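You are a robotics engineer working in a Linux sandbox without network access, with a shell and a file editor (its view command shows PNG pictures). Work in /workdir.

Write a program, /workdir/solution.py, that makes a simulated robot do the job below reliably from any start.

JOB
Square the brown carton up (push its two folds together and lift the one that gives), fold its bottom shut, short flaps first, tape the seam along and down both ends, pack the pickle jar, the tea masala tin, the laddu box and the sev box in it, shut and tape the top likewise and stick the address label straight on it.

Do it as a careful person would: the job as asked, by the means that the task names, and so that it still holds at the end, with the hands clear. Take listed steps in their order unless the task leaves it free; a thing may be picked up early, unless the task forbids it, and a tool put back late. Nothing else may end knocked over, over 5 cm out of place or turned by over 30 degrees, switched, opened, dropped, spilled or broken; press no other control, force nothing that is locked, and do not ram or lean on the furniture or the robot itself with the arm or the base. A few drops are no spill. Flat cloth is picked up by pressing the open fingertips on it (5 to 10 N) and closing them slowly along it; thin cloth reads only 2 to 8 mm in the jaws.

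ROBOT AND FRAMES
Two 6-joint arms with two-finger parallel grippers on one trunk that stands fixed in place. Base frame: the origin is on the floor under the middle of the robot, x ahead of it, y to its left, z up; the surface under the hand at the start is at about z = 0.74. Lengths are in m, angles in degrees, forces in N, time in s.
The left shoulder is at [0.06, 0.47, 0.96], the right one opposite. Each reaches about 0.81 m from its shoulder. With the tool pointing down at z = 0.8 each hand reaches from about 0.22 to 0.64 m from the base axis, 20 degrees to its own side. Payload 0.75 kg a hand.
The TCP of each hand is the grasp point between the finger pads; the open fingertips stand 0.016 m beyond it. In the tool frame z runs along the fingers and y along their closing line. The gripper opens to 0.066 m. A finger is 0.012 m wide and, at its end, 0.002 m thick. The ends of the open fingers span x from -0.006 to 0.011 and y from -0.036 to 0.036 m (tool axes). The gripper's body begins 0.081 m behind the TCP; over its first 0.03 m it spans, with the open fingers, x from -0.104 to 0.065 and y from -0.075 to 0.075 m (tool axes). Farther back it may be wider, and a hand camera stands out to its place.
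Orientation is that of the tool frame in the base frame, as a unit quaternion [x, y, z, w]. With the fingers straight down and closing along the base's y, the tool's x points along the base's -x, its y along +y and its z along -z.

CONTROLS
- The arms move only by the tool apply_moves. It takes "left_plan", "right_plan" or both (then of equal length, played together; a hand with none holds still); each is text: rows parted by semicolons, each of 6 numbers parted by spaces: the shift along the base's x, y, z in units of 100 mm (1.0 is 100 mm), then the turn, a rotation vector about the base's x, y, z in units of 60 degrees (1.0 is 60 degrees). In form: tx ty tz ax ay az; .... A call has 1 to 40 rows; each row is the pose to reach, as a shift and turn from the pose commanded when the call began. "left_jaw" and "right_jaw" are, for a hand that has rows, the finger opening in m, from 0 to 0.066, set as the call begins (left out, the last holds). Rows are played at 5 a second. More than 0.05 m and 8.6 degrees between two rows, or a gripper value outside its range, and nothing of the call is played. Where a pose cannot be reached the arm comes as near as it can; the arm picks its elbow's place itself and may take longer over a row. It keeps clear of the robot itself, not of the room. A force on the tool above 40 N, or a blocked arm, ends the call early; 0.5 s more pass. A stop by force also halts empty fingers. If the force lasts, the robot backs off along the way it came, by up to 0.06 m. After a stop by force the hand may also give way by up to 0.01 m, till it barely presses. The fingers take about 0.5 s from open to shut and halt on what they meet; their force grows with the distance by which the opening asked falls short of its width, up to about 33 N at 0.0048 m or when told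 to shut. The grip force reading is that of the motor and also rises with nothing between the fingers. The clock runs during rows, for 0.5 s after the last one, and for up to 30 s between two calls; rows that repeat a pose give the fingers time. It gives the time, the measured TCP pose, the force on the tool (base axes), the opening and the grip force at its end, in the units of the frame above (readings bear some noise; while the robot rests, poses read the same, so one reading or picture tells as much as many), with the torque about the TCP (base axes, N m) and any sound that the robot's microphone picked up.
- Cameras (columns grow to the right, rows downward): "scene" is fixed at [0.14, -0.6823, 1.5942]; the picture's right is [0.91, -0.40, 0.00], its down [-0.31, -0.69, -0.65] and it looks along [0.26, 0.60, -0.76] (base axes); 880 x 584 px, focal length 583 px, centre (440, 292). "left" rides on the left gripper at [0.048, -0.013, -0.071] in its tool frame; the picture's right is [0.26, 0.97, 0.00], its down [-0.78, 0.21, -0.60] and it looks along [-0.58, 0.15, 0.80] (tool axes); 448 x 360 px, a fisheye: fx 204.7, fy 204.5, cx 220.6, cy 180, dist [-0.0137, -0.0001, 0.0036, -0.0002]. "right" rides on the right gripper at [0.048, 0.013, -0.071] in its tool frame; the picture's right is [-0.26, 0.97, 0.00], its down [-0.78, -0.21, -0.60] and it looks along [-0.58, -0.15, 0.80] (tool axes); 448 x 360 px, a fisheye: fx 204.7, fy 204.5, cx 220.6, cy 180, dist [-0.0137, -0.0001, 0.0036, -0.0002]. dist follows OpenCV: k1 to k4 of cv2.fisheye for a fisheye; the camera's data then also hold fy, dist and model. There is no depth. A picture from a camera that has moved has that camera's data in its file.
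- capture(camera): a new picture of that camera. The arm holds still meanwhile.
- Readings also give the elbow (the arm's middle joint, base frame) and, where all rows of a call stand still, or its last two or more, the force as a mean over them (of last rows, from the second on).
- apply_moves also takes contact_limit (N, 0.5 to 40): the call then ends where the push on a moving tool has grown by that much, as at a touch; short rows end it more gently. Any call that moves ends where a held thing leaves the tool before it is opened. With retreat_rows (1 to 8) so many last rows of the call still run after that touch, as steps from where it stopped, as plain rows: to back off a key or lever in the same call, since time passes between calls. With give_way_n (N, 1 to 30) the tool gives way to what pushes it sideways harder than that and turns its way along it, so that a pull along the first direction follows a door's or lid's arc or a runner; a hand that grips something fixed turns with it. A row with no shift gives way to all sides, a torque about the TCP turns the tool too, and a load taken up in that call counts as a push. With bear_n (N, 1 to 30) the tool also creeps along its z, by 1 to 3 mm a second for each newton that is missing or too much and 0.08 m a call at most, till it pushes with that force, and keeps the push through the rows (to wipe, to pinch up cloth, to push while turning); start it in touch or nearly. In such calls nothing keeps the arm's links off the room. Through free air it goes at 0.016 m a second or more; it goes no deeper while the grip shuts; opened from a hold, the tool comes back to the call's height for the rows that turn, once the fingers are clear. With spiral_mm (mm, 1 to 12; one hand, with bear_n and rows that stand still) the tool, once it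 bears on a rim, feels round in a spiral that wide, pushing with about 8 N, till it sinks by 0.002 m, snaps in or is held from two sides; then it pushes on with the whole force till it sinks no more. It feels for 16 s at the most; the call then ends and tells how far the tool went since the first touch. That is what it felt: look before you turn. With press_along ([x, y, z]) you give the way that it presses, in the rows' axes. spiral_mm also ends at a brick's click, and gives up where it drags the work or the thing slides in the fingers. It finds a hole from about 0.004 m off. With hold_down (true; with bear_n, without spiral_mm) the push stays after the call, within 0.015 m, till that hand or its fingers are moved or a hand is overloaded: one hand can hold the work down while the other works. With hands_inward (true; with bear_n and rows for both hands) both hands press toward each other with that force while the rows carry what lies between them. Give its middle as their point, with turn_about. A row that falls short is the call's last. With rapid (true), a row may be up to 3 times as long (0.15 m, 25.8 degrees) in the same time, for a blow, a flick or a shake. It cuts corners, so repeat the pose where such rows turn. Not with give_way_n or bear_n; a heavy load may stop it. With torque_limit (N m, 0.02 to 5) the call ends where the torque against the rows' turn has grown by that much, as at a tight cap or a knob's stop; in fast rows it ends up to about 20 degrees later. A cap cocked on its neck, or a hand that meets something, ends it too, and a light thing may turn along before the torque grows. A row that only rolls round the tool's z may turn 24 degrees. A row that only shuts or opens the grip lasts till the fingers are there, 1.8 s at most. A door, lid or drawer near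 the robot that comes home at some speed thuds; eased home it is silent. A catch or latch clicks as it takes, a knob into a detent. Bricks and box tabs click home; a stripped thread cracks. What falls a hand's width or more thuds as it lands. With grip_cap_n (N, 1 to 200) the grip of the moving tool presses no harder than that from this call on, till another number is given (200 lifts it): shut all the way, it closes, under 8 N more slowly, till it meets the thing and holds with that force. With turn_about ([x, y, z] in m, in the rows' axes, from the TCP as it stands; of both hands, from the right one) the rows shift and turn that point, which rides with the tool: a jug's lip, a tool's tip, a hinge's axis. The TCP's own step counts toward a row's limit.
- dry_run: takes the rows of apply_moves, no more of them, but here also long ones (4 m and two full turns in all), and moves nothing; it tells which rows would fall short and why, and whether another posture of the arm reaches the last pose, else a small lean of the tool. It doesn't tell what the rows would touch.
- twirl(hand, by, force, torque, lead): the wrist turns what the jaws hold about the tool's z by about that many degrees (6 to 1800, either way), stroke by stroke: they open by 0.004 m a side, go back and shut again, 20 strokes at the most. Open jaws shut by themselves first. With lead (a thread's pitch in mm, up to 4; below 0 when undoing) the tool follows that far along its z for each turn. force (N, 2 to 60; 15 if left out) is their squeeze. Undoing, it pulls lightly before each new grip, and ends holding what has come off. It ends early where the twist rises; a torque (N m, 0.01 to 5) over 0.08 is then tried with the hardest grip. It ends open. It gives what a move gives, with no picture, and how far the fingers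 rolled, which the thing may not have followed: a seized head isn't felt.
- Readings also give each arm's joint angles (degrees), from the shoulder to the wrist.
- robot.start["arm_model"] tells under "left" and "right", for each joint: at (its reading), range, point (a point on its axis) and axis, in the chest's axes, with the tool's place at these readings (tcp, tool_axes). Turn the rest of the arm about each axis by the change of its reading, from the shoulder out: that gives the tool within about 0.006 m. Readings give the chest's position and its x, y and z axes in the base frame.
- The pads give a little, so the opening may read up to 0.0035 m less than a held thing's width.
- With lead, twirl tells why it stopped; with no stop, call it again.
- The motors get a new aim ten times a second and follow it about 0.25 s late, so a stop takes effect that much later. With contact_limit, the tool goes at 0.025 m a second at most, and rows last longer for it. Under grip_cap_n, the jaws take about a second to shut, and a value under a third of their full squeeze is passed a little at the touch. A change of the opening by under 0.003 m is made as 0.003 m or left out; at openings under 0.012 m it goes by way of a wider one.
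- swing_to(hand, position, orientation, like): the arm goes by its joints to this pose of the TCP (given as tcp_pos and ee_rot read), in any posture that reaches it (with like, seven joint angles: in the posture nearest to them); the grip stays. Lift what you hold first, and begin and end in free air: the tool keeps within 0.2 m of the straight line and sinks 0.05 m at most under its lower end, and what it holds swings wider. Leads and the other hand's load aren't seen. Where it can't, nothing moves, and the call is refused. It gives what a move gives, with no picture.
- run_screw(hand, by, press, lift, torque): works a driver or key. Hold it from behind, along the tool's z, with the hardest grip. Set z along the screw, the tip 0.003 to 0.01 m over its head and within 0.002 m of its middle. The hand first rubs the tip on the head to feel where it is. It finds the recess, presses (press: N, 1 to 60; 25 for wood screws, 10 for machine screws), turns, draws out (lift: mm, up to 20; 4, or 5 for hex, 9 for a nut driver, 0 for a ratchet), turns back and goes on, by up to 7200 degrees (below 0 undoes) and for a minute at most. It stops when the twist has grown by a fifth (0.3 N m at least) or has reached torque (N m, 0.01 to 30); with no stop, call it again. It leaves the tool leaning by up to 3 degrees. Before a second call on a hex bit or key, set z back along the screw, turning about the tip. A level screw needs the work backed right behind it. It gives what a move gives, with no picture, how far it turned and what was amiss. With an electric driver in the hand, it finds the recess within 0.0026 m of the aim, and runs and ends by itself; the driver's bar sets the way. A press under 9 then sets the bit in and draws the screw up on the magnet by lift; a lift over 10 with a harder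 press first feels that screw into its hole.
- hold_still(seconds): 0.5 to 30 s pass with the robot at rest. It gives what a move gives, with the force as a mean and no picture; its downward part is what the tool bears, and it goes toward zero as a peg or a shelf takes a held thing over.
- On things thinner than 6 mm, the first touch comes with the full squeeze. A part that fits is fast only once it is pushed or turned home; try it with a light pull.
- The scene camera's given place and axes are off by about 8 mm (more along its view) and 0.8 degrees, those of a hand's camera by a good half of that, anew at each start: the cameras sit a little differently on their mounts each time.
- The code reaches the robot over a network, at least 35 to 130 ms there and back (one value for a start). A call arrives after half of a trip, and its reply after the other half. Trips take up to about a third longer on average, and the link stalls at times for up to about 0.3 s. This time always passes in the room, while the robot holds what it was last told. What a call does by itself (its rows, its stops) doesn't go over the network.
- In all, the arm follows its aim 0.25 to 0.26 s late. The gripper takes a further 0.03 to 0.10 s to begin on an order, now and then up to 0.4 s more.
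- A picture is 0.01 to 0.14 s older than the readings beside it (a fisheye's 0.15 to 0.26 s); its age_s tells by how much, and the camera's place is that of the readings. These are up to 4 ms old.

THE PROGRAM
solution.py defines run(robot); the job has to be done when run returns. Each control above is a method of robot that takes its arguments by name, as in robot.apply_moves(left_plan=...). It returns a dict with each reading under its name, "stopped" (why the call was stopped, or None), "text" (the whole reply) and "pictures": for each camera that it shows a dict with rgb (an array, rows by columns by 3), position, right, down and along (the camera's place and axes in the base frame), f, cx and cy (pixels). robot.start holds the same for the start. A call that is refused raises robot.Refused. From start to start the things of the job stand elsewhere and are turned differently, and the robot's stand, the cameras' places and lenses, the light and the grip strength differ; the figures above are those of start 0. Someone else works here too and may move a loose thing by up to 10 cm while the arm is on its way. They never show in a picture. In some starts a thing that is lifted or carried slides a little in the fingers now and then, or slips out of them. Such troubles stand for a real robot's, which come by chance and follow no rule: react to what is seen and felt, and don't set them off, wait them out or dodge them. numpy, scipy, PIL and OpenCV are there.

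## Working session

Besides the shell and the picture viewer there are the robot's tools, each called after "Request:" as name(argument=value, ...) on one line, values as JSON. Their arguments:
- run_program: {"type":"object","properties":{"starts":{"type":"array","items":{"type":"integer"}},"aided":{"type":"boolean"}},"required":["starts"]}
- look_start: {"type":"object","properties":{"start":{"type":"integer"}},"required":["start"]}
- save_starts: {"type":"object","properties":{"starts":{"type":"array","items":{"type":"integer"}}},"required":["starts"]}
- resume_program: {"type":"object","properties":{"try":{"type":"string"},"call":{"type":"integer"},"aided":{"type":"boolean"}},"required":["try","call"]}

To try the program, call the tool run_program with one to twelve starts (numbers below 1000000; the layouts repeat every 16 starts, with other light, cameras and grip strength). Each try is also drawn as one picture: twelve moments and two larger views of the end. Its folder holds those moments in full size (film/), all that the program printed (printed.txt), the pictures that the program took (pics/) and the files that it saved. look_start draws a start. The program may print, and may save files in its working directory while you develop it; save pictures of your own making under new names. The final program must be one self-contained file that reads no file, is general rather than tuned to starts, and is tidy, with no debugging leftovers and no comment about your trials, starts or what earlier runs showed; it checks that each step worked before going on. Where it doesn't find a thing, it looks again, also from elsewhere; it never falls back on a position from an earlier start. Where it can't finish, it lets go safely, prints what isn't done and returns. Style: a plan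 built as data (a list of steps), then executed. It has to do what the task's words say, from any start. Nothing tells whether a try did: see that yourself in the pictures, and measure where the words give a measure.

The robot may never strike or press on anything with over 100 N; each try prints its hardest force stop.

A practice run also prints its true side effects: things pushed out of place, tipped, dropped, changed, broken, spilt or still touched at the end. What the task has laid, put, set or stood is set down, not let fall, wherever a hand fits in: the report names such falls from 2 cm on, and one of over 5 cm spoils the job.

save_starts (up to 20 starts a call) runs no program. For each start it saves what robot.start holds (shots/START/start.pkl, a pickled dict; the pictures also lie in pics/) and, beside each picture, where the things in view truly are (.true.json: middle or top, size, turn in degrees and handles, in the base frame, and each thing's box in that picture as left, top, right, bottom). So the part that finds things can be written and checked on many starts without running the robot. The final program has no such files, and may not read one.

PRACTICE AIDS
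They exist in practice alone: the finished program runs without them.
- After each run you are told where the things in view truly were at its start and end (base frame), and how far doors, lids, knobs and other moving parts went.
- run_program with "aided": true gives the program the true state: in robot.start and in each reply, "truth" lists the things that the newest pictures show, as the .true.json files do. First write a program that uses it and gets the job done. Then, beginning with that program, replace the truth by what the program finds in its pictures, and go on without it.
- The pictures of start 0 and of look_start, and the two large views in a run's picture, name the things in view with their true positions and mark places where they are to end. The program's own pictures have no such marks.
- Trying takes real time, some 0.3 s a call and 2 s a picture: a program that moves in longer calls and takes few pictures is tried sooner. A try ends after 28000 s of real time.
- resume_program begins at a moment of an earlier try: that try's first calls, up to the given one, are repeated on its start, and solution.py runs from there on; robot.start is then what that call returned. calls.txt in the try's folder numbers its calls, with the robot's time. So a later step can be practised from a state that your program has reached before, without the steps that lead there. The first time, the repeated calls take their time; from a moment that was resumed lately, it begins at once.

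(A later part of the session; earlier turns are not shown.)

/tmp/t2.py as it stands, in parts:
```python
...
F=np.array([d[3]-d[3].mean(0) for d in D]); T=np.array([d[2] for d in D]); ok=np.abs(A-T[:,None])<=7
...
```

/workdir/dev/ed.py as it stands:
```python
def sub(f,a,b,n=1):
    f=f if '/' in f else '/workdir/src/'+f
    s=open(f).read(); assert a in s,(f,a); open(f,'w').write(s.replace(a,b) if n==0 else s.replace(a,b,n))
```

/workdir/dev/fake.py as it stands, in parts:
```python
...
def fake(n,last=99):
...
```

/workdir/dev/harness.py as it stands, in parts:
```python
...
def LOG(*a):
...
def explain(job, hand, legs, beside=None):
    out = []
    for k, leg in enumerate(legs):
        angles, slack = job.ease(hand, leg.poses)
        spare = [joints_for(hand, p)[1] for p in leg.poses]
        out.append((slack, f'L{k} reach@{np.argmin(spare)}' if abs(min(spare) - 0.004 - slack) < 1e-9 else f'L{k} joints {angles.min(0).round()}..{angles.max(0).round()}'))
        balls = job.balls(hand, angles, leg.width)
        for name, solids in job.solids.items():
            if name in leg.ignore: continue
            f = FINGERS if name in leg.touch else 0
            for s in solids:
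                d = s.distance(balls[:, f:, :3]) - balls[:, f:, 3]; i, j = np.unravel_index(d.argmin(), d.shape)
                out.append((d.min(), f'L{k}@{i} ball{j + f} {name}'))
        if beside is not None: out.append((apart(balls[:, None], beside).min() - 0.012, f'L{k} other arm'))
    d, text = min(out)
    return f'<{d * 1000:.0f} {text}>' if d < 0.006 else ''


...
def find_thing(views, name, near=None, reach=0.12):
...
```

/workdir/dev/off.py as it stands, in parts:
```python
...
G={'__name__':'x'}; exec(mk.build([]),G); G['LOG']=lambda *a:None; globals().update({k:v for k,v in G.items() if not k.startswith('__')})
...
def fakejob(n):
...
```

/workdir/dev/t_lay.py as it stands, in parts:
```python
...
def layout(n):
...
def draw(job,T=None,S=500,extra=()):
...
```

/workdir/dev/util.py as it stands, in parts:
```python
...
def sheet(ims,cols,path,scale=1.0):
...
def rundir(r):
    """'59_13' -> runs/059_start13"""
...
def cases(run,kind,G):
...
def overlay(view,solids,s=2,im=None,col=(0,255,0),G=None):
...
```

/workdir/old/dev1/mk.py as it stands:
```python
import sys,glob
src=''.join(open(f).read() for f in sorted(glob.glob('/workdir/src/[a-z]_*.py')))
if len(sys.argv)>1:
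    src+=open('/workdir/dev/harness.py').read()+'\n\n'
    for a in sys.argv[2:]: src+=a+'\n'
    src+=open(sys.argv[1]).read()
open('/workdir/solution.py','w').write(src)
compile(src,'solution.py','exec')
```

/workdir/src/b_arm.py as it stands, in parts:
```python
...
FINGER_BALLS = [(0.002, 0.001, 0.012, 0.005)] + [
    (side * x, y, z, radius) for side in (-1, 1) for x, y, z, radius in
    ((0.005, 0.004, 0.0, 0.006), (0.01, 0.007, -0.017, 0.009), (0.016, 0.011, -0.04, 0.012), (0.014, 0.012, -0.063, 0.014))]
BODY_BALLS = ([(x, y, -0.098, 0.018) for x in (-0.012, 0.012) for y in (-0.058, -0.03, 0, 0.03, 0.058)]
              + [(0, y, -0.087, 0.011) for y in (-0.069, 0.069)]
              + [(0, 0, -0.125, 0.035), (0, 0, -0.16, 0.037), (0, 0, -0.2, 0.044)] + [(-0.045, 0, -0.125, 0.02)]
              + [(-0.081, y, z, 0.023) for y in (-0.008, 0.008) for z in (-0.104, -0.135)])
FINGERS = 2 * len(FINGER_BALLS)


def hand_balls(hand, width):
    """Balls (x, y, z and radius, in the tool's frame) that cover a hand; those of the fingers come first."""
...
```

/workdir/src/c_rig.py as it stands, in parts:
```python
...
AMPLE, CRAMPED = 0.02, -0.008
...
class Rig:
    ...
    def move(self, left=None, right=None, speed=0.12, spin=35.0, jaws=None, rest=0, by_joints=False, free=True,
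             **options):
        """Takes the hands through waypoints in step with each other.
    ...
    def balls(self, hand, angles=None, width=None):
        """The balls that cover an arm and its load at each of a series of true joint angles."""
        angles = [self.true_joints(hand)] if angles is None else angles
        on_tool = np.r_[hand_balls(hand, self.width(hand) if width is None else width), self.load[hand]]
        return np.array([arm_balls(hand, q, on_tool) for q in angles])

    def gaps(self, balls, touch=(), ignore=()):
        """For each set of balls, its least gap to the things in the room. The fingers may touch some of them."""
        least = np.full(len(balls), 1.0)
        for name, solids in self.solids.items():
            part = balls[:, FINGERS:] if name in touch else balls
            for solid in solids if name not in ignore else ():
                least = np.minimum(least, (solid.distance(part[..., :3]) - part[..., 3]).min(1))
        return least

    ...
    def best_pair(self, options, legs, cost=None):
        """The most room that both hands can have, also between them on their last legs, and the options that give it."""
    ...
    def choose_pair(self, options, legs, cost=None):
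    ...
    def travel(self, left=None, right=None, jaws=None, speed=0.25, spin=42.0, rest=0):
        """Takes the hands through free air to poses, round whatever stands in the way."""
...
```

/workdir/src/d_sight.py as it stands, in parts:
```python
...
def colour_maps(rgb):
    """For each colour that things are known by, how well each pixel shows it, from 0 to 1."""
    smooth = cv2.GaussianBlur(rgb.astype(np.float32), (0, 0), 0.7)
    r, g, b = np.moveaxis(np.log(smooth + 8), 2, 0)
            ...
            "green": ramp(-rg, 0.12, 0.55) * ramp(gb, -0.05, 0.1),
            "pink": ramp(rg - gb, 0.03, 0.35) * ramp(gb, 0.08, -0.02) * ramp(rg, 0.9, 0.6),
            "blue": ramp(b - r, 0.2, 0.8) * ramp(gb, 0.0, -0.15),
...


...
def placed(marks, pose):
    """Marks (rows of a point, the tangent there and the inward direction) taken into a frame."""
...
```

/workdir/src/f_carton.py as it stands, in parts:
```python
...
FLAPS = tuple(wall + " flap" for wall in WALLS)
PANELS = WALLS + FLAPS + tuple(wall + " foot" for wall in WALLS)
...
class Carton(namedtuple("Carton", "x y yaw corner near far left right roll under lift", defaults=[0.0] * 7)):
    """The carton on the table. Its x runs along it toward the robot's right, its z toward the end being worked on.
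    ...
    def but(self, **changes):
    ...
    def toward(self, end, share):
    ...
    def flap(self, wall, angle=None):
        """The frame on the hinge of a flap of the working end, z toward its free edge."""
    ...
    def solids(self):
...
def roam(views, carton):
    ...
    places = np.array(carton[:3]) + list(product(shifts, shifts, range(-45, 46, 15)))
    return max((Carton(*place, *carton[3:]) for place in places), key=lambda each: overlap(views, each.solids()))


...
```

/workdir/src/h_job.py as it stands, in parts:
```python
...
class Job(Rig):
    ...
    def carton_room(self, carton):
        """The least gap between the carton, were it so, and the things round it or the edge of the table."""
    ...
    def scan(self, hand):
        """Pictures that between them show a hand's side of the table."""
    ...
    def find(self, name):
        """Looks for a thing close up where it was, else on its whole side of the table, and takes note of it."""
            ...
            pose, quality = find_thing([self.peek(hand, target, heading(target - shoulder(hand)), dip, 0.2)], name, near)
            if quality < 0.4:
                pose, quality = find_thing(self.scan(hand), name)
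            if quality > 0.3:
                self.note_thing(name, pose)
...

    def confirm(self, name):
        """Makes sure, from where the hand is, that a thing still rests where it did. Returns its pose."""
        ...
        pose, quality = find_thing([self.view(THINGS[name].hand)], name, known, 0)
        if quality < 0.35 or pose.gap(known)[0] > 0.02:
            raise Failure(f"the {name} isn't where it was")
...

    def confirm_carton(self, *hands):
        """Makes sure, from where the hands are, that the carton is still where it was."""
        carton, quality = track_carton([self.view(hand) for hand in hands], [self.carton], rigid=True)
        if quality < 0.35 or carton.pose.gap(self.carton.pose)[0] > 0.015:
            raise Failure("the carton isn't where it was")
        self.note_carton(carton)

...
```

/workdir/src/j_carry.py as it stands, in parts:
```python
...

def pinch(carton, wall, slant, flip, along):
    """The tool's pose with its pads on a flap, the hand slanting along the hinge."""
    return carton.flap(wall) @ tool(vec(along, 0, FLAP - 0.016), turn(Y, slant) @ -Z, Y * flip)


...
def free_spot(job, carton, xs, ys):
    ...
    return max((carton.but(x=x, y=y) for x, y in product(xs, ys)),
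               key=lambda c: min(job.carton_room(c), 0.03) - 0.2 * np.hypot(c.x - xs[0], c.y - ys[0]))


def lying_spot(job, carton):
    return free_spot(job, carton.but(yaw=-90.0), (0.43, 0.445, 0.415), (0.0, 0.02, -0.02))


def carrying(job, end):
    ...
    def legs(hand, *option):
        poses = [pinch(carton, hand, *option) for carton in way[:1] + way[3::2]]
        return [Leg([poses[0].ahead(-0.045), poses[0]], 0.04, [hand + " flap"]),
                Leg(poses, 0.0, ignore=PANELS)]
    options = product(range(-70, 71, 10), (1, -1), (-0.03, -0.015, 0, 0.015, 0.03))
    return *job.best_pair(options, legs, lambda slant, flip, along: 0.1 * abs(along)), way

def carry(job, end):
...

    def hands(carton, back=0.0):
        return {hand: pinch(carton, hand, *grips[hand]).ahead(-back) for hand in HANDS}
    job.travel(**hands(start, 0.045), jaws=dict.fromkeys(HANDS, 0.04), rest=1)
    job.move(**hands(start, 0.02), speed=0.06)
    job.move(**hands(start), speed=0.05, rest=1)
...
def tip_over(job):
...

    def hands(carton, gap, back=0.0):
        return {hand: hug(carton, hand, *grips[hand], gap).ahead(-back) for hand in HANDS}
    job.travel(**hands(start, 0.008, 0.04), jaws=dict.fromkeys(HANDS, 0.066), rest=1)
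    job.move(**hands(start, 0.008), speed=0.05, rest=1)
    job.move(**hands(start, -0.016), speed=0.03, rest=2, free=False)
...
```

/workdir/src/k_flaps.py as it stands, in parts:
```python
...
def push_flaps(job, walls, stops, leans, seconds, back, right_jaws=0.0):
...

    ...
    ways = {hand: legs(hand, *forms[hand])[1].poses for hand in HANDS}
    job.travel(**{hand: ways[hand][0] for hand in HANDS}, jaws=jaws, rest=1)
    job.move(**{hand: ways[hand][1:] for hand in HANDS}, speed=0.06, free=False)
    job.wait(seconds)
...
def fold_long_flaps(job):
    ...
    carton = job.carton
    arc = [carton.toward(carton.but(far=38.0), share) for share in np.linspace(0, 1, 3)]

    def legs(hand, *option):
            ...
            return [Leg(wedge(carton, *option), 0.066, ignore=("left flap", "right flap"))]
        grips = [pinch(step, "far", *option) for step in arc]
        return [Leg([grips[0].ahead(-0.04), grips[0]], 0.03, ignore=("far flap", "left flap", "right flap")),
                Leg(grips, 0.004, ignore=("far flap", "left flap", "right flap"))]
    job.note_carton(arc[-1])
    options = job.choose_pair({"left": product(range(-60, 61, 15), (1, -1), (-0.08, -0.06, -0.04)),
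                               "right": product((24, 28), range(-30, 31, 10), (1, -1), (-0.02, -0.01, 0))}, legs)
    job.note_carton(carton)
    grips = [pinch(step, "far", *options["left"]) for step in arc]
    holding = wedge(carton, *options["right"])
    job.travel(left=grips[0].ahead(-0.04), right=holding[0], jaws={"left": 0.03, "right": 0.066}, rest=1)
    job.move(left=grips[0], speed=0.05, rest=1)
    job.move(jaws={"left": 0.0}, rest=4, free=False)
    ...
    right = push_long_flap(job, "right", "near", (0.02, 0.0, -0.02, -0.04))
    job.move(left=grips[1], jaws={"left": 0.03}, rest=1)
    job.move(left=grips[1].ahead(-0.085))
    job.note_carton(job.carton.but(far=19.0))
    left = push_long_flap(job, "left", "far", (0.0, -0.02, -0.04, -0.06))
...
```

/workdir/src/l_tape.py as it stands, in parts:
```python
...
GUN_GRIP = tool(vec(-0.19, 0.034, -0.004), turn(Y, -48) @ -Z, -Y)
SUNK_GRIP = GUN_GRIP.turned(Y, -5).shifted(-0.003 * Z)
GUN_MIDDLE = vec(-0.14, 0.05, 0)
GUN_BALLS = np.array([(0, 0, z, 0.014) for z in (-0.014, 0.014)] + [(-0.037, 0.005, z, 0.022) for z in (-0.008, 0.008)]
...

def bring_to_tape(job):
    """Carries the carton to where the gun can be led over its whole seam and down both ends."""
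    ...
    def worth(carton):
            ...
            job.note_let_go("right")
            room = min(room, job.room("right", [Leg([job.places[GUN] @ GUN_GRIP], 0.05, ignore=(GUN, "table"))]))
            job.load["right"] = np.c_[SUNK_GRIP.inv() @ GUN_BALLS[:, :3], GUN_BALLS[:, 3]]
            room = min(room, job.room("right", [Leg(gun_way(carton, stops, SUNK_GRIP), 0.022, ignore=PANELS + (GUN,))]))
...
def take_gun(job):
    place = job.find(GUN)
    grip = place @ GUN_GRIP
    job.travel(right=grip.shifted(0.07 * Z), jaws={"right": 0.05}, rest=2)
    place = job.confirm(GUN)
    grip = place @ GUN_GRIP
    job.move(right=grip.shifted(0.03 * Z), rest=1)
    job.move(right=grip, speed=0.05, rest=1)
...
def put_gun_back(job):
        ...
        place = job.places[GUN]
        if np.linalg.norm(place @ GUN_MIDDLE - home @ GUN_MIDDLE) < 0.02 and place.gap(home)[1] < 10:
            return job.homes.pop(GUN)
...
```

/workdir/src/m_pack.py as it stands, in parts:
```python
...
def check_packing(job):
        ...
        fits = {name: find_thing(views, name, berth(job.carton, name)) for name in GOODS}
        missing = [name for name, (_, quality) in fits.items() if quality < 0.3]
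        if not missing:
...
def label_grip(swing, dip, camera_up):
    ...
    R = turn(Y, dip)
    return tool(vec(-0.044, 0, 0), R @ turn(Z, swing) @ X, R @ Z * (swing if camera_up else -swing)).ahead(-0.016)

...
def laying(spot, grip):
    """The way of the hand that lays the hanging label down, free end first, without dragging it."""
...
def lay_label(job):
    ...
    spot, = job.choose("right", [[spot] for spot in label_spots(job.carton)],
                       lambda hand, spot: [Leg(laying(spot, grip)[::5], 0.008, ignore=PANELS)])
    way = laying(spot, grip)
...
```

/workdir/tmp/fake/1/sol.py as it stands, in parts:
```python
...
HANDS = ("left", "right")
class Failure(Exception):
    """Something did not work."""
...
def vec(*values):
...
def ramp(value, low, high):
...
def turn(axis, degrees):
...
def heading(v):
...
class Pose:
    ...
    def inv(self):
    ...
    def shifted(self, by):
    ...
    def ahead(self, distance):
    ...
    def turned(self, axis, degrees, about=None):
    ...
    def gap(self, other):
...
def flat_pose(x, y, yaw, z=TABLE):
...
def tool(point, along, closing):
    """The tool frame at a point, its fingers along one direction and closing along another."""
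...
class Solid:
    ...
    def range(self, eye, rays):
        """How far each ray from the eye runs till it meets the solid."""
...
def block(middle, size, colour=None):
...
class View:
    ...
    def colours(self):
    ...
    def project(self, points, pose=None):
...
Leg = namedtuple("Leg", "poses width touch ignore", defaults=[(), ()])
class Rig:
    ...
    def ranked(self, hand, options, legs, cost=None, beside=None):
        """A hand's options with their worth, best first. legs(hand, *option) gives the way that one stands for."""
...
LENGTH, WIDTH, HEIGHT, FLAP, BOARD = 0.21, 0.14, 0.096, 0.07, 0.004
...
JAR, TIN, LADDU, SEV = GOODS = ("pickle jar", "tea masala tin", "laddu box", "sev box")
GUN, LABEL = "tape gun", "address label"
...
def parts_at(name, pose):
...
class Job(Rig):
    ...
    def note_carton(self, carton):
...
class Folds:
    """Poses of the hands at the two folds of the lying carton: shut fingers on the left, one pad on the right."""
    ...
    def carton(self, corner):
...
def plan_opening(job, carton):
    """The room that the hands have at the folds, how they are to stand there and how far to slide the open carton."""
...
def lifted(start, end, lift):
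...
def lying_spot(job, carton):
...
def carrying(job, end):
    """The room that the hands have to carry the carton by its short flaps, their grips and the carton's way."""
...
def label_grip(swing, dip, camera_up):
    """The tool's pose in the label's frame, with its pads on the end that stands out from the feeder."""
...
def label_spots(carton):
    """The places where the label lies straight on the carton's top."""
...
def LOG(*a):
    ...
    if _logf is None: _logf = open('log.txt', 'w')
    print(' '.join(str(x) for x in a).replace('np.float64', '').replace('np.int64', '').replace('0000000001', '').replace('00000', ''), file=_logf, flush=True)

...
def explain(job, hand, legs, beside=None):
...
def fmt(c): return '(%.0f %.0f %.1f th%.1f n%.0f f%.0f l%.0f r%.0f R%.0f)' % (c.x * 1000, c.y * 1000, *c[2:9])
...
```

```bash
cd /workdir/dev; python3 t_fv.py 76 77 2>&1 | sed 's/np.float64//g'; python3 t_find.py 76_5/319,322 73_1/312,315,316,317
```

```text
pickle jar 25 right q [0.69 0.72 0.83] wrong []
    low []
tea masala tin 27 right q [0.59 0.72 0.81] wrong []
    low []
laddu box 27 right q [0.7  0.82 0.9 ] wrong [('076_5/0319', (0.44), [-26.0, -9.0, -5.0]), ('076_5/0322', (0.38), [-20.0, 3.0, 1.0]), ('076_5/0326', (0.0), [465.0, 810.0, 45.0]), ('076_5/0328', (0.29), [-27.0, 4.0, -9.0]), ('076_5/0332', (0.0), [431.0, 856.0, 47.0]), ('076_5/0334', (0.29), [-13.0, 1.0, 8.0]), ('076_5/0338', (0.0), [438.0, 816.0, 45.0])]
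    low []
sev box 21 right q [0.61 0.66 0.77] wrong [('076_13/0050', (0.63), [6.0, -5.0, 5.0]), ('076_13/0084', (0.6), [5.0, -4.0, 6.0]), ('076_13/0118', (0.53), [5.0, -4.0, 7.0]), ('077_13/0050', (0.59), [6.0, -4.0, 5.0])]
    low []
tape gun 37 right q [0.65 0.7  0.79] wrong []
    low []
address label 52 right q [0.63 0.71 0.83] wrong [('076_5/0470', (0.22), [-40.0, -422.0, 37.0]), ('076_5/0474', (0.27), [-36.0, -420.0, 37.0]), ('076_5/0476', (0.15), [-73.0, -426.0, 38.0]), ('076_5/0480', (0.28), [-22.0, -418.0, 36.0]), ('076_5/0482', (0.23), [-32.0, -421.0, 37.0]), ('076_5/0486', (0.25), [-30.0, -418.0, 36.0]), ('076_5/0497', (0.25), [-44.0, -422.0, 37.0]), ('076_5/0501', (0.5), [-13.0, -419.0, 37.0])]
    low []
076_5/0319 laddu box [353. -93. 764.] 84.6 q0.44 ('err', array([-26.,  -9.]), np.float64(-5.4))
076_5/0319 pickle jar [411.  42. 781.] 8.8 q0.86 ('err', array([-0., -4.]), np.float64(-61.2))
076_5/0319 sev box [376. -30. 765.] 90.9 q0.93 ('err', array([-0., -5.]), np.float64(-0.1))
076_5/0319 tea masala tin [340.  42. 781.] 5.4 q0.88 ('err', array([-2., -4.]), np.float64(-17.6))
076_5/0322 laddu box [359. -81. 764.] 91.3 q0.38 ('err', array([-20.,   3.]), np.float64(1.3))
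```

View /workdir/tmp/a.png

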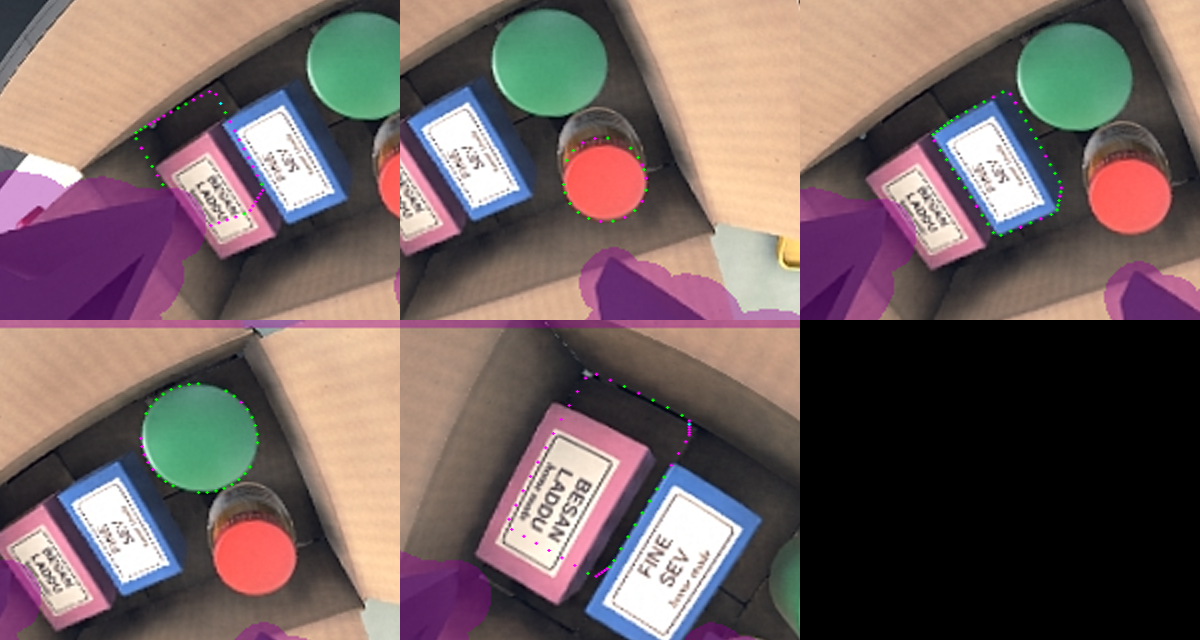

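```bash
cd /workdir/dev; cat > /tmp/t.py <<'E'
from off import *
ims=[]
for r,n in (('76_5','0319_left'),('76_5','0322_left'),('76_13','0050_left'),('77_13','0050_left')):
    c=[c for c in cases(rundir(r),'find',G) if c['id'][-4:]==n[:4] and c['name']==(LADDU if r=='76_5' else SEV)][0]
    P,q=G['_find'](c['views'],c['name'],c['near'],c.get('reach',0.12))
    v=c['views'][0]; m=((v.project(P.p)*2.5).astype(int)).clip((200,160),(920,740)); crop=lambda im: im[m[1]-160:m[1]+160,m[0]-200:m[0]+200]
    col='pink' if r=='76_5' else 'blue'
    ims+=[crop(overlay(v,parts_at(c['name'],P),2.5,G=G)),crop(cv2.resize((v.colours[col]*255).astype(np.uint8),None,fx=2.5,fy=2.5))]
    if r=='76_5':
        for p in (c['truth'].p+vec(-0.055,0,-0.02),c['truth']@vec(0.021,0,0.02),c['truth']@vec(0.025,0,0)): u=v.project(p).round().astype(int); print(v.rgb[u[1]-1:u[1]+2,u[0]-1:u[0]+2].mean((0,1)),v.colours['pink'][u[1],u[0]])
sheet(ims,4,'/workdir/tmp/a.png')
E
PYTHONPATH=/workdir/dev:$PYTHONPATH python3 /tmp/t.py
```

```text
[44.6667 40.4444 43.1111] 0.3339327
[199.4444 168.7778 166.3333] 0.26087803
[221.3333 207.1111 194.3333] 0.0
[44.6667 40.4444 42.1111] 0.2473875
[196.5556 178.3333 171.3333] 0.030374162
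[205.     192.3333 183.8889] 0.0
```

View /workdir/tmp/a.png

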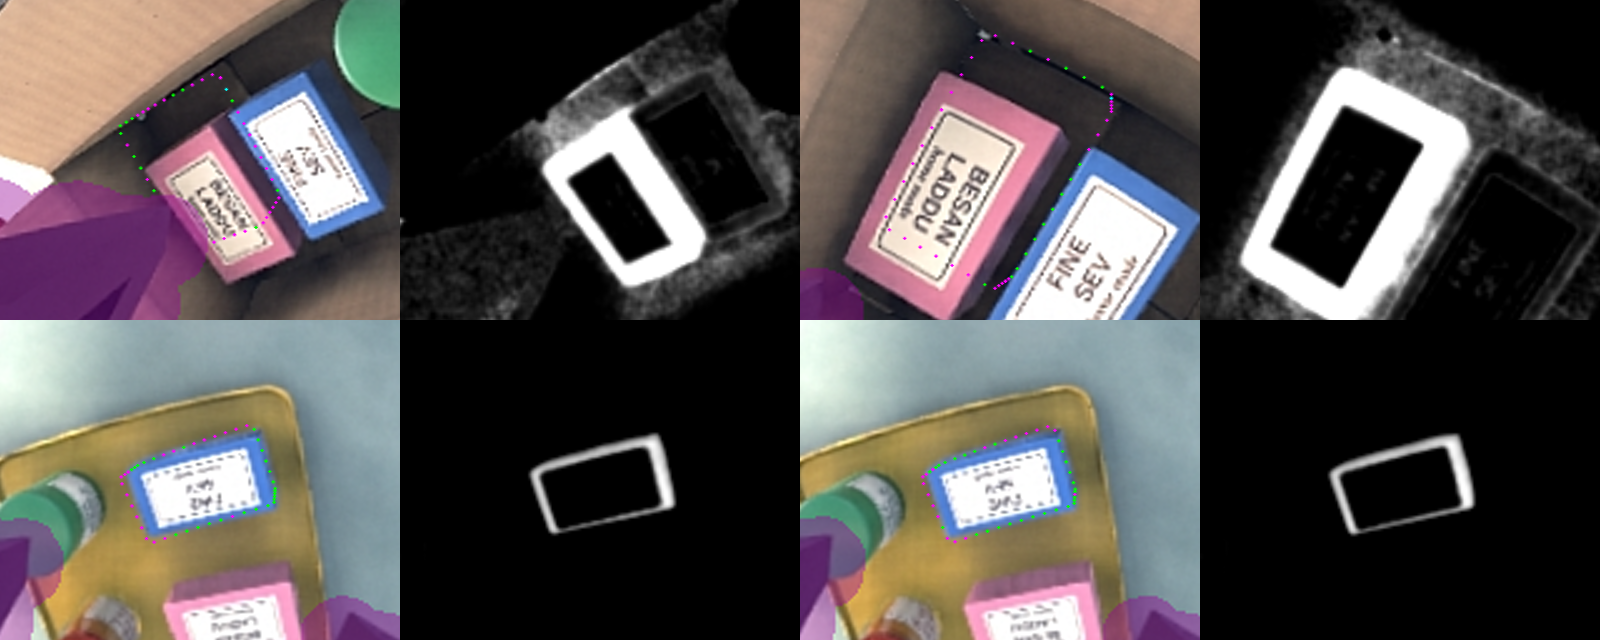

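```bash
cd /workdir/dev; tail -12 ../tmp/fake/14/log.txt | cut -c1-330; V=" mv\|vantage" W=330 ./lg 76 4 | awk '/== 3/,0' | head -14; V=" mv\|vantage" W=330 ./lg 76 13 | awk '/== 3/,0' | head -8; cat allfake.sh
```

```text
   mv 46 ('l', [0, 0, 0, 0, 0, 0], [0, 0, 0]) ('r', [0, 0, 0, 0, 0, 0], [0, -1, -1])
   mv 47 ('l', [0, 0, 0, 0, 0, 0], [0, 0, 0]) ('r', [0, 0, 0, 0, 0, 0], [0, -1, -1])
   mv 48 ('l', [0, 0, 0, 0, 0, 0], [0, 0, 0]) ('r', [0, 0, 0, 0, 0, 0], [0, -1, -1])
   mv 49 ('l', [0, 0, 0, 0, 0, 0], [0, 0, 0]) ('r', [0, 0, 0, 0, 0, 0], [0, -1, -1])
   mv 50 ('l', [0, 0, 0, 0, 0, 0], [0, 0, 0]) ('r', [0, 0, 0, 0, 0, 0], [0, -1, -1])
   mv 51 ('l', [0, 0, 0, 0, 0, 0], [0, 0, 0]) ('r', [0, 0, 0, 0, 0, 0], [0, -1, -1])
  choose vantage left 0.0197 (0, 0, 150, 0) 
  choose vantage right 0.0197 (0, 0, -150, 0) 
   mv 52 ('l', [0, 0, 0, 0, 0, 0], [0, 0, 0]) ('r', [0, 0, 0, 0, 0, 0], [0, -1, -1])
  choose carrying -0.0087 [((0.0024), (30, 1, 0.015), ''), ((-0.0087), (-40, -1, 0.03), '<-3 L0@0 ball39 trunk>')]
!! [54] attempt 0 Failure('the hands have no room to carry the carton') [('stand_up', 1616), ('carry', 1589)]
STOPPED at 3 stand it bottom up
== 3 stand it bottom up [99] sim 169 real 280
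  choose carrying -0.011 [((-0.011), (40, 1, 0.015), '<-7 L1@1 ball36 trunk>'), ((-0.0075), (-30, -1, -0.015), '<-3 L0@0 ball36 trunk>')]
  choose carrying -0.0064 [((-0.0064), (50, 1, 0), '<-4 L1@1 ball36 trunk>'), ((0.0046), (-50, -1, 0.015), '')]
!! [102] attempt 0 Failure('a move was out of reach') [('stand_up', 1494), ('carry', 1474), ('_spied', 2347), ('move', 427), ('_play', 623)]
  (again)
  track [110] (388 -2 -78.6 th92.0 n-1 f4 l1 r3 R90) q0.59 0.2s true (394 -5 -78.2 th91.3 n0 f0 l0 r0 R90)
  choose carrying -0.0106 [((-0.0106), (40, 1, 0.015), '<-6 L1@1 ball36 trunk>'), ((-0.0072), (-30, -1, -0.015), '<-2 L0@0 ball36 trunk>')]
  choose carrying -0.0058 [((-0.0058), (50, 1, 0), '<-3 L1@1 ball36 trunk>'), ((0.0054), (-50, -1, 0.015), '')]
  track [120] (429 3 -90.0 th92.5 n-2 f11 l2 r-1 R90) q0.51 0.4s true (438 -1 -89.8 th91.4 n0 f0 l-1 r-0 R90)
  choose carrying 0.0017 [((0.0043), (40, 1, -0.015), ''), ((0.0017), (-40, -1, 0.015), '')]
  track [130] (382 13 -89.4 th89.8 n-1 f0 l2 r-2 R0) q0.30 0.5s true (388 9 -89.2 th90.9 n0 f0 l1 r-1 R0)
  track [130] (382 13 -89.4 th89.8 n-1 f0 l2 r-2 R0) q0.30 0.5s true (388 9 -89.2 th90.9 n0 f0 l1 r-1 R0)
  track [133] (384 11 -89.0 th90.3 n-2 f3 l1 r-0 R0) q0.33 0.8s true (387 9 -89.2 th90.9 n0 f0 l1 r-1 R0)
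  track [133] (384 11 -89.0 th90.3 n-2 f3 l1 r-0 R0) q0.33 0.6s true (387 9 -89.2 th90.9 n0 f0 l1 r-1 R0)
== 3 stand it bottom up [147] sim 222 real 379
  choose carrying -0.0162 [((-0.0162), (30, 1, 0.03), '<-10 L0@1 ball36 trunk>'), ((0.0006), (-40, -1, 0.015), '<6 L0@0 ball37 trunk>')]
  choose carrying -0.0081 [((-0.0081), (60, 1, -0.015), '<-4 L0@0 ball3 far flap>'), ((0.0046), (-40, -1, 0), '')]
!! [147] attempt 0 Failure('the hands have no room to carry the carton') [('stand_up', 1494), ('carry', 1468)]
  (again)
  track [155] (387 -48 -71.5 th87.4 n10 f2 l-0 r4 R90) q0.61 0.3s true (383 -44 -71.9 th85.4 n0 f0 l0 r-0 R90)
  choose carrying -0.0162 [((-0.0162), (30, 1, 0.03), '<-10 L1@1 ball36 trunk>'), ((0.0006), (-30, -1, -0.015), '<6 L0@1 ball12 far flap>')]
  choose carrying -0.0073 [((-0.0073), (50, -1, 0.015), '<-4 L0@1 ball17 far flap>'), ((0.005), (-40, -1, 0), '')]
cd /workdir/dev
echo ${1:-0 1 2 3 4 5 6 7 8 9 10 11 12 13 14 15} | tr ' ' '\n' | OMP_NUM_THREADS=1 xargs -P2 -I{} python3 fake.py {}
for n in ${1:-0 1 2 3 4 5 6 7 8 9 10 11 12 13 14 15}; do echo "--- $n"; grep -B1 -A1 '!!' ../tmp/fake/$n/log.txt | grep -v " mv"| cut -c1-200; grep END ../tmp/fake/$n/log.txt; done
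```

```bash
cd /workdir/dev; cat > /tmp/t.py <<'E'
from t_lay import *
for n in range(16):
    job,T=layout(n)
    middle = np.mean([job.places[name].p for name in GOODS], axis=0)
    job.solids["tray"] = [block((0, 0, 0.006), (0.215, 0.215, 0.012)).placed(flat_pose(*middle[:2], heading(job.places[LADDU].R[:, 0])))]
    flat=job.carton; shift=plan_opening(job,flat)[2]; K=Folds(flat,shift).carton(90); job.note_carton(K)
    end=lying_spot(job,K); r0=carrying(job,end)[0]
    way=[K]+lifted(K,end,0.015)[4::4]
    def legs(hand,slant,flip,along,deep):
        poses=[c.flap(hand)@tool(vec(along,0,FLAP-deep),turn(Y,slant)@-Z,Y*flip) for c in way]
        return [Leg([poses[0].ahead(-0.03),poses[0]],0.03,[hand+' flap']),Leg(poses,0.0,ignore=PANELS)]
    out=[]
    if r0<0.006:
      for h in HANDS:
        w,o=job.ranked(h,list(product(range(-70,71,10),(1,-1),np.arange(-0.045,0.046,0.015).round(3),(0.004,0.016,0.028))),legs)[0]; out.append((round(w,4),o,explain(job,h,legs(h,*o))))
    print(n,fmt(flat)[:16],fmt(K)[:16],round(r0,4),str(out).replace('np.float64',''))
E
PYTHONPATH=/workdir/dev:$PYTHONPATH python3 /tmp/t.py
```

```text
0 (480 -90 -79.1 t (466 -21 -79.1 t 0.0131 []
1 (425 -20 -91.0 t (426 0 -91.0 th9 0.0099 []
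2 (426 91 -62.0 th (422 100 -62.0 t 0.0053 [((0.0066), (50, 1, (0.0), 0.004), ''), ((0.0167), (-30, -1, (0.0), 0.016), '')]
3 (424 -80 -90.0 t (424 -40 -90.0 t 0.0098 []
4 (380 8 -79.5 th2 (382 -2 -79.5 th -0.0067 [((0.0004), (50, 1, (0.015), 0.004), '<3 L0@1 ball3 far flap>'), ((0.0079), (-50, -1, (0.0), 0.004), '')]
5 (410 -33 -86.8 t (410 -23 -86.8 t 0.0081 []
6 (448 -17 -98.5 t (445 -37 -98.5 t 0.0099 []
7 (419 -29 -95.6 t (422 0 -95.6 th9 0.0082 []
8 (425 20 -89.9 th (425 -0 -89.9 th 0.01 []
9 (406 -15 -64.6 t (398 3 -64.6 th9 -0.0047 [((0.0003), (50, 1, (0.015), 0.004), '<3 L0@1 ball3 far flap>'), ((0.0162), (-40, -1, (0.0), 0.004), '')]
10 (412 -140 -71.9  (390 -73 -71.9 t -0.0067 [((0.0005), (50, 1, (0.015), 0.004), '<3 L0@1 ball3 far flap>'), ((0.0165), (-50, -1, (0.015), 0.004), '')]
11 (472 -139 -81.8  (462 -70 -81.8 t 0.0131 []
12 (440 56 -83.5 th (443 26 -83.5 th 0.0099 []
13 (388 -82 -75.1 t (398 -121 -75.1  -0.0005 [((0.0005), (50, 1, (0.015), 0.004), '<3 L0@1 ball3 far flap>'), ((0.0163), (-50, -1, (0.015), 0.004), '')]
14 (435 8 -103.8 th (442 37 -103.8 t 0.01 []
15 (415 -77 -89.8 t (414 -7 -89.8 th 0.0081 []
```

```bash
cd /workdir/dev; grep -v " mv\|vantage" ../tmp/fake/14/log.txt | cut -c1-250 | tail -14; grep "track" ../runs/077_start14/log.txt | tail -2;  grep "track" ../runs/077_start13/log.txt | tail -2; grep "open " ../runs/077_start13/log.txt | cut -c1-200
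```

```text
== 1 find the other things [1] sim 3 real 0
== 2 square the carton up [9] sim 9 real 1
  open 0.04 [((0.0038), ((0.032), -15, -1, 32), ''), ((0.0113), ((0.032), 30, 1, 11), '')]
  level [(-0.011), (-0.0112)] 0.0
  misses [0.     0.0001]
  squeeze 0.8 0.0 [array([0., 0., 0.]), array([0., 0., 0.])]
  opened 0.0 [0.    0.    0.001]
  corners {'left': ((-0.006198036456477277), (0, 30, 1)), 'right': ((0.012179743637230843), (24, 0, -1))}
== 3 stand it bottom up [44] sim 76 real 2
  choose carrying -0.011 [((0.0165), (30, 1, 0), ''), ((-0.011), (-30, -1, 0), '<-8 L0@0 ball39 trunk>')]
  choose carrying 0.01 [((0.0165), (30, 1, 0), ''), ((0.01), (-40, -1, 0), '')]
  choose carrying -0.0087 [((0.0024), (30, 1, 0.015), ''), ((-0.0087), (-40, -1, 0.03), '<-3 L0@0 ball39 trunk>')]
!! [54] attempt 0 Failure('the hands have no room to carry the carton') [('stand_up', 1616), ('carry', 1589)]
STOPPED at 3 stand it bottom up
  track [75] (441 0 -103.7 th83.6 n0 f0 l0 r0 R90) q0.67 0.3s true (437 -5 -104.0 th83.5 n0 f0 l0 r-0 R90)
  track [84] (445 9 -103.1 th90.6 n0 f0 l0 r0 R90) q0.68 0.2s true (442 3 -104.1 th91.5 n0 f0 l0 r-0 R90)
  track [57] (392 -84 -74.8 th2.0 n0 f0 l0 r0 R90) q0.65 0.2s true (388 -82 -75.1 th2.0 n0 f0 l0 r-0 R90)
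  track [90] (391 -41 -69.4 th88.0 n0 f0 l0 r0 R90) q0.69 0.3s true (387 -37 -69.6 th87.0 n1 f0 l0 r0 R90)
  open 0.02 [((0.0041), ((0.0), -15, -1), ''), ((-0.0026), ((0.032), -30, -1), '<3 L0@1 ball7 tape gun>')]
```

```bash
cd /workdir/dev; cat > /tmp/e.py <<'E'
import sys; sys.path.insert(0,'/workdir/dev')
from ed import sub
# pink
sub('d_sight.py','''* ramp(gb, 0.08, -0.02) * ramp(rg, 0.9, 0.6),''','''* ramp(gb, 0.08, -0.02) * ramp(rg, 0.9, 0.6) * ramp(smooth[..., 0] - smooth[..., 1], 5, 20),''')
sub('h_job.py','''            if quality < 0.4:
                pose, quality = find_thing(self.scan(hand), name)
            if quality > 0.3:''','''            if quality < 0.5:
                pose, quality = find_thing(self.scan(hand), name)
            if quality > 0.42:''')
sub('h_job.py','''        if quality < 0.35 or pose.gap(known)[0] > 0.02:''','''        if quality < 0.42 or pose.gap(known)[0] > 0.02:''')
sub('h_job.py','''            if quality < 0.4:
                job.find(name)''','''            if quality < 0.5:
                job.find(name)''')
sub('m_pack.py','''if quality < 0.3]''','''if quality < 0.4]''')
sub('f_carton.py','''    return max((Carton(*place, *carton[3:]) for place in places), key''','''    return max((Carton(*place, *carton[3:]) for place in places if place[0] < 0.56), key''')
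# load balls first
sub('b_arm.py','''FINGERS = 2 * len(FINGER_BALLS)
''','''BEHIND_FINGERS = len(BODY_BALLS) + 11
''')
sub('c_rig.py','''np.r_[hand_balls(hand, self.width(hand) if width is None else width), self.load[hand]]''','''np.r_[self.load[hand], hand_balls(hand, self.width(hand) if width is None else width)]''')
sub('c_rig.py','''The fingers may touch some of them.''','''Fingers and load may touch some of them.''')
sub('c_rig.py','''balls[:, FINGERS:]''','''balls[:, -BEHIND_FINGERS:]''')
sub('./harness.py','''f = FINGERS if name in leg.touch else 0''','''f = balls.shape[1] - BEHIND_FINGERS if name in leg.touch else 0''')
sub('m_pack.py','''lambda hand, spot: [Leg(laying(spot, grip)[::5], 0.008, ignore=PANELS)])''','''lambda hand, spot: [Leg(laying(spot, grip)[::5], 0.008, PANELS)])''')
sub('m_pack.py','''tool(vec(-0.044, 0, 0), R''','''tool(vec(-0.048, 0, 0), R''')
# pinch depth
sub('j_carry.py','''def pinch(carton, wall, slant, flip, along):
    """The tool's pose with its pads on a flap, the hand slanting along the hinge."""
    return carton.flap(wall) @ tool(vec(along, 0, FLAP - 0.016), turn(Y, slant) @ -Z, Y * flip)''','''def pinch(carton, wall, slant, flip, along, depth=0.016, away=0.0):
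    """The tool's pose with its pads on a flap, the hand slanting along the hinge. An away of 1 draws it off the flap."""
    return carton.flap(wall) @ tool(vec(along, 0, FLAP - depth), turn(Y, slant) @ -Z, Y * flip).ahead(-away * (0.024 + 1.3 * depth))''')
sub('j_carry.py','''key=lambda c: min(job.carton_room(c), 0.03) - 0.2''','''key=lambda c: min(job.carton_room(c), 0.02) - 0.2''')
sub('j_carry.py','''(0.43, 0.445, 0.415), (0.0, 0.02, -0.02))''','''(0.435, 0.45), (0.0, 0.02, -0.02, 0.04, -0.04))''')
sub('j_carry.py','''        return [Leg([poses[0].ahead(-0.045), poses[0]], 0.04, [hand + " flap"]),
                Leg(poses, 0.0, ignore=PANELS)]
    options = product(range(-70, 71, 10), (1, -1), (-0.03, -0.015, 0, 0.015, 0.03))
    return *job.best_pair(options, legs, lambda slant, flip, along: 0.1 * abs(along)), way''','''        return [Leg([pinch(start, hand, *option, 1), poses[0]], 0.03, [hand + " flap"]), Leg(poses, 0.0, ignore=PANELS)]
    options = product(range(-60, 61, 10), (1, -1), (-0.03, -0.015, 0, 0.015, 0.03), (0.016, 0.007)[:1 + bool(start.roll)])
    return *job.best_pair(options, legs, lambda slant, flip, along, depth: 0.1 * abs(along) + 0.3 * (0.016 - depth)), way''')
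sub('j_carry.py','''    def hands(carton, back=0.0):
        return {hand: pinch(carton, hand, *grips[hand]).ahead(-back) for hand in HANDS}
    job.travel(**hands(start, 0.045), jaws=dict.fromkeys(HANDS, 0.04), rest=1)
    job.move(**hands(start, 0.02), speed=0.06)''','''    def hands(carton, away=0.0):
        return {hand: pinch(carton, hand, *grips[hand], away) for hand in HANDS}
    job.travel(**hands(start, 1), jaws=dict.fromkeys(HANDS, 0.034), rest=2)
    job.confirm_carton(*HANDS)
    job.move(**hands(start, 0.8), speed=0.06, rest=1)''')
# long flaps
sub('k_flaps.py','''    arc = [carton.toward(carton.but(far=38.0), share) for share in np.linspace(0, 1, 3)]
''','''    arc = [carton.toward(carton.but(far=50.0), share) for share in np.linspace(0, 1, 5)]
''')
sub('k_flaps.py','''        grips = [pinch(step, "far", *option) for step in arc]
        return [Leg([grips[0].ahead(-0.04), grips[0]], 0.03, ignore=("far flap", "left flap", "right flap")),
                Leg(grips, 0.004, ignore=("far flap", "left flap", "right flap"))]
    job.note_carton(arc[-1])
    options = job.choose_pair({"left": product(range(-60, 61, 15), (1, -1), (-0.08, -0.06, -0.04)),
                               "right": product((24, 28), range(-30, 31, 10), (1, -1), (-0.02, -0.01, 0))}, legs)
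    job.note_carton(carton)
''','''        return [Leg([pinch(step, "far", *option, away=away)], width, ignore=FLAPS[1:])
                for step, away, width in ((arc[0], 1, 0.03), (arc[0], 0, 0.03), (arc[-1], 0, 0.004))]
    job.solids["far flap"] = [step.solids()[PANELS.index("far flap")] for step in arc]
    options = job.choose_pair({"left": product(range(-60, 61, 15), (1, -1), (-0.08, -0.06)),
                               "right": product((24, 28), range(-30, 31, 5), (1, -1), (-0.03, -0.02, -0.01, 0))}, legs)
    job.note_carton(carton)
''')
sub('k_flaps.py','''    job.travel(left=grips[0].ahead(-0.04), right=holding[0], jaws={"left": 0.03, "right": 0.066}, rest=1)
''','''    job.travel(left=grips[0].ahead(-0.045), right=holding[0], jaws={"left": 0.03, "right": 0.066}, rest=2)
    job.confirm_carton(*HANDS)
''')
sub('k_flaps.py','''    job.move(left=grips[1], jaws={"left": 0.03}, rest=1)
    job.move(left=grips[1].ahead(-0.085))
    job.note_carton(job.carton.but(far=19.0))''','''    job.move(left=grips[2], jaws={"left": 0.03}, rest=1)
    job.move(left=grips[2].ahead(-0.085))
    job.note_carton(job.carton.but(far=27.0))''')
sub('k_flaps.py','''    job.travel(**{hand: ways[hand][0] for hand in HANDS}, jaws=jaws, rest=1)
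''','''    job.travel(**{hand: ways[hand][0] for hand in HANDS}, jaws=jaws, rest=2)
    job.confirm_carton(*HANDS)
''')
# gun
sub('l_tape.py','''def bring_to_tape(job):''','''def drawn_gun(job, place):
    """The room that the hand has at the gun's handle, and the place to which its jaws turn the gun for that."""
    def legs(hand, yaw):
        return [Leg([place.turned(Z, yaw, place @ GUN_ROLL) @ GUN_GRIP], 0.062, ignore=(GUN, "table"))]
    room, (yaw,) = job.ranked("right", [(yaw,) for yaw in range(-10, 11, 5)], legs, lambda yaw: 5e-4 * abs(yaw))[0]
    return room, place.turned(Z, yaw, place @ GUN_ROLL)


def bring_to_tape(job):''')
sub('l_tape.py','''GUN_MIDDLE = vec(-0.14, 0.05, 0)''','''GUN_ROLL = vec(-0.11, 0.06, 0)''')
sub('l_tape.py','''place @ GUN_MIDDLE - home @ GUN_MIDDLE''','''place @ GUN_ROLL - home @ GUN_ROLL''')
sub('l_tape.py','''            room = min(room, job.room("right", [Leg([job.places[GUN] @ GUN_GRIP], 0.05, ignore=(GUN, "table"))]))
''','''            room = min(room, drawn_gun(job, job.places[GUN])[0] + 0.003)
''')
sub('l_tape.py','''    place = job.find(GUN)
    grip = place @ GUN_GRIP
    job.travel(right=grip.shifted(0.07 * Z), jaws={"right": 0.05}, rest=2)
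    place = job.confirm(GUN)
    grip = place @ GUN_GRIP
''','''    found = job.find(GUN)
    room, place = drawn_gun(job, found)
    LOG('  draw', round(room, 4), round(place.gap(found)[1]))
    if room < CRAMPED:
        raise Failure("the hand has no room at the gun")
    job.travel(right=(place @ GUN_GRIP).shifted(0.07 * Z), jaws={"right": 0.062}, rest=2)
    place = job.confirm(GUN) @ found.inv() @ place
    grip = place @ GUN_GRIP
''')
sub('j_carry.py','''    job.travel(**hands(start, 0.008, 0.04), jaws=dict.fromkeys(HANDS, 0.066), rest=1)
''','''    job.travel(**hands(start, 0.008, 0.04), jaws=dict.fromkeys(HANDS, 0.066), rest=2)
    job.confirm_carton(*HANDS)
''')
E
python3 /tmp/e.py; grep -n "FINGERS" *.py | grep -v BEHIND | head; python3 t_fv.py 76 2>&1 | sed 's/np.float64//g' | grep -A1 laddu | cut -c1-400
```

```text
laddu box 21 right q [0.6  0.72 0.9 ] wrong [('076_5/0326', (0.0), [465.0, 810.0, 45.0]), ('076_5/0332', (0.0), [410.0, 53.0, -47.0]), ('076_5/0338', (0.0), [438.0, 816.0, 45.0])]
    low []
```

```bash
cd /workdir/dev; cat > /tmp/e.py <<'E'
import sys; sys.path.insert(0,'/workdir/dev')
from ed import sub
sub('h_job.py','''        if quality < 0.35 or carton.pose.gap(self.carton.pose)[0] > 0.015:
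            raise Failure("the carton isn't where it was")
        self.note_carton(carton)''','''        if quality > 0.35 and carton.pose.gap(self.carton.pose)[0] < 0.015:
            self.note_carton(carton)
        elif self.attempt < 2 or quality > 0.55:
            raise Failure("the carton isn't where it was")''')
E
python3 /tmp/e.py; time bash allfake.sh 2>&1 | tr '\n' ' ' | sed 's/--- /\n/g' | cut -c1-400
```

```text
0 == END [376] sim 708 real 56 
1 == END [379] sim 706 real 59 
2 == END [381] sim 736 real 58 
3 == END [367] sim 688 real 53 
4 == END [379] sim 708 real 55 
5 == END [379] sim 704 real 55 
6 == END [367] sim 699 real 50 
7 == END [379] sim 703 real 56 
8 == END [379] sim 706 real 55 
9   choose take_label right -0.0094 (<sol.Pose object at 0x7ff0e07dcb90>, -70, 30, False) <2 L0@1 ball23 tape gun> !! [352] attempt 0 Failure('the right hand has no room') [('stick_label', 2194), ('take_label', 2140), ('choose', 495)] STOPPED at 23 stick the label on 
10 == END [388] sim 719 real 56 
11 == END [376] sim 698 real 55 
12 !! [131] attempt 0 Failure('there is no free way for the right arm') [('tape_seam', 1983), ('put_gun_back', 1925), ('travel', 537)] STOPPED at 7 tape the bottom 
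13 == END [379] sim 709 real 60 
14 == END [377] sim 710 real 61 
15 == END [379] sim 703 real 64 
real	7m40.421s
user	14m27.858s
sys	0m1.268s
```

```bash
cd /workdir/dev; tail -8 ../tmp/fake/12/log.txt | cut -c1-200; grep "station\|draw" ../tmp/fake/12/log.txt ../tmp/fake/9/log.txt; cat > /tmp/t.py <<'E'
import fake as F, sys
from util import *
g=F.fake(9); globals().update({k:v for k,v in g.items() if not k.startswith('__')}); job=g['JOB']
pickle.dump(g['_plain'](dict(job=job)),open('/workdir/tmp/fake/9/job.pkl','wb'))
E
PYTHONPATH=/workdir/dev:$PYTHONPATH python3 /tmp/t.py & sed 's/9/12/g' /tmp/t.py > /tmp/t2.py; PYTHONPATH=/workdir/dev:$PYTHONPATH python3 /tmp/t2.py; wait; cat > /tmp/t.py <<'E'
from t_lay import *
job=fakejob(9); place=job.places[LABEL]
def legs(hand, spot, *form):
    grip = label_grip(*form)
    return [Leg([place @ grip.shifted(-0.035 * X), place @ grip], 0.03, [LABEL]), Leg(laying(spot, grip)[::5], 0.008, PANELS)]
S=label_spots(job.carton)
for swing in (-90,-70,-50,-30,30,40,50,60,70,80,90):
    out=[]
    for dip in (25,35,45):
      for up in (True,False):
        L=legs('right',S[0],swing,dip,up)[:1]; r=job.room('right',L); out.append('%d%s %.0f %s'%(dip,'UD'[not up],r*1000,explain(job,'right',L)[:26].split(' ',2)[-1][:14]))
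    print(swing,' | '.join(out))
ims=[draw(fakejob(n),None,700) for n in (9,12)]; cv2.imwrite('/workdir/tmp/a.png',np.hstack(ims)[...,::-1])
E
PYTHONPATH=/workdir/dev:$PYTHONPATH python3 /tmp/t.py
```

```text
   mv 126 ('r', [0, 0, 0, 0, 0, 0], [0, 0, 0])
   mv 127 ('r', [0, 0, 0, 0, 0, 0], [0, 0, 0])
   mv 128 ('r', [0, 0, 0, 0, 0, 0], [0, 0, 0])
   mv 129 ('l', [0, 0, 0, 0, 0, 0], [0, -1, 0])
   mv 130 ('l', [0, 0, 0, 0, 0, 0], [0, -1, 0])
   mv 131 ('r', [0, 0, 0, 0, 0, 0], [0, 0, 0])
!! [131] attempt 0 Failure('there is no free way for the right arm') [('tape_seam', 1983), ('put_gun_back', 1925), ('travel', 537)]
STOPPED at 7 tape the bottom
../tmp/fake/12/log.txt:  station [  0.345  -0.03  -26.   ] 0.0122
../tmp/fake/12/log.txt:  draw 0.0113 0
../tmp/fake/9/log.txt:  station [  0.375  -0.07  -32.   ] 0.0083
../tmp/fake/9/log.txt:  draw 0.0058 10
../tmp/fake/9/log.txt:  station [  0.375  -0.07  -32.   ] 0.0133
../tmp/fake/9/log.txt:  draw 0.0108 0
-90 25U -30 ball37 tape gu | 25D -5 ball30 tape gu | 35U -30 ball35 tape gu | 35D -5 ball30 tape gu | 45U -30 ball35 tape gu | 45D -5 ball30 tape gu
-70 25U -13 ball36 tape gu | 25D -3 ball34 trunk> | 35U -18 ball36 tape gu | 35D -1 ball18 trunk> | 45U -21 ball36 tape gu | 45D -3 ball18 trunk>
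-50 25U -28 ball27 trunk> | 25D -29 ball18 trunk> | 35U -29 ball27 trunk> | 35D -31 ball18 trunk> | 45U -22 ball27 trunk> | 45D -24 ball18 trunk>
-30 25U -48 ball27 trunk> | 25D -49 ball18 trunk> | 35U -38 ball29 trunk> | 35D -39 ball28 trunk> | 45U -18 ball29 trunk> | 45D -20 ball28 trunk>
30 25U -56 ball28 trunk> | 25D -56 ball29 trunk> | 35U -106 ball28 trunk> | 35D -106 ball29 trunk> | 45U -105 ball28 trunk> | 45D -105 ball29 trunk>
40 25U -55 ball18 trunk> | 25D -54 ball27 trunk> | 35U -44 ball28 trunk> | 35D -44 ball29 trunk> | 45U -26 ball28 trunk> | 45D -27 ball29 trunk>
50 25U -56 ball23 trunk> | 25D -56 ball22 trunk> | 35U -46 ball18 trunk> | 35D -46 ball27 trunk> | 45U -36 ball18 trunk> | 45D -36 ball27 trunk>
60 25U -45 ball23 trunk> | 25D -45 ball22 trunk> | 35U -48 ball23 trunk> | 35D -48 ball22 trunk> | 45U -37 ball28 trunk> | 45D -38 ball29 trunk>
70 25U -35 ball32 trunk> | 25D -35 ball32 trunk> | 35U -35 ball23 trunk> | 35D -37 ball22 trunk> | 45U -37 ball23 trunk> | 45D -39 ball22 trunk>
80 25U -41 ball32 trunk> | 25D -42 ball32 trunk> | 35U -37 ball32 trunk> | 35D -39 ball32 trunk> | 45U -31 ball32 trunk> | 45D -33 ball32 trunk>
90 25U -8 ball32 trunk> | 25D -19 ball36 trunk> | 35U -8 ball32 trunk> | 35D -9 ball32 trunk> | 45U -12 ball23 trunk> | 45D -14 ball22 trunk>
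```

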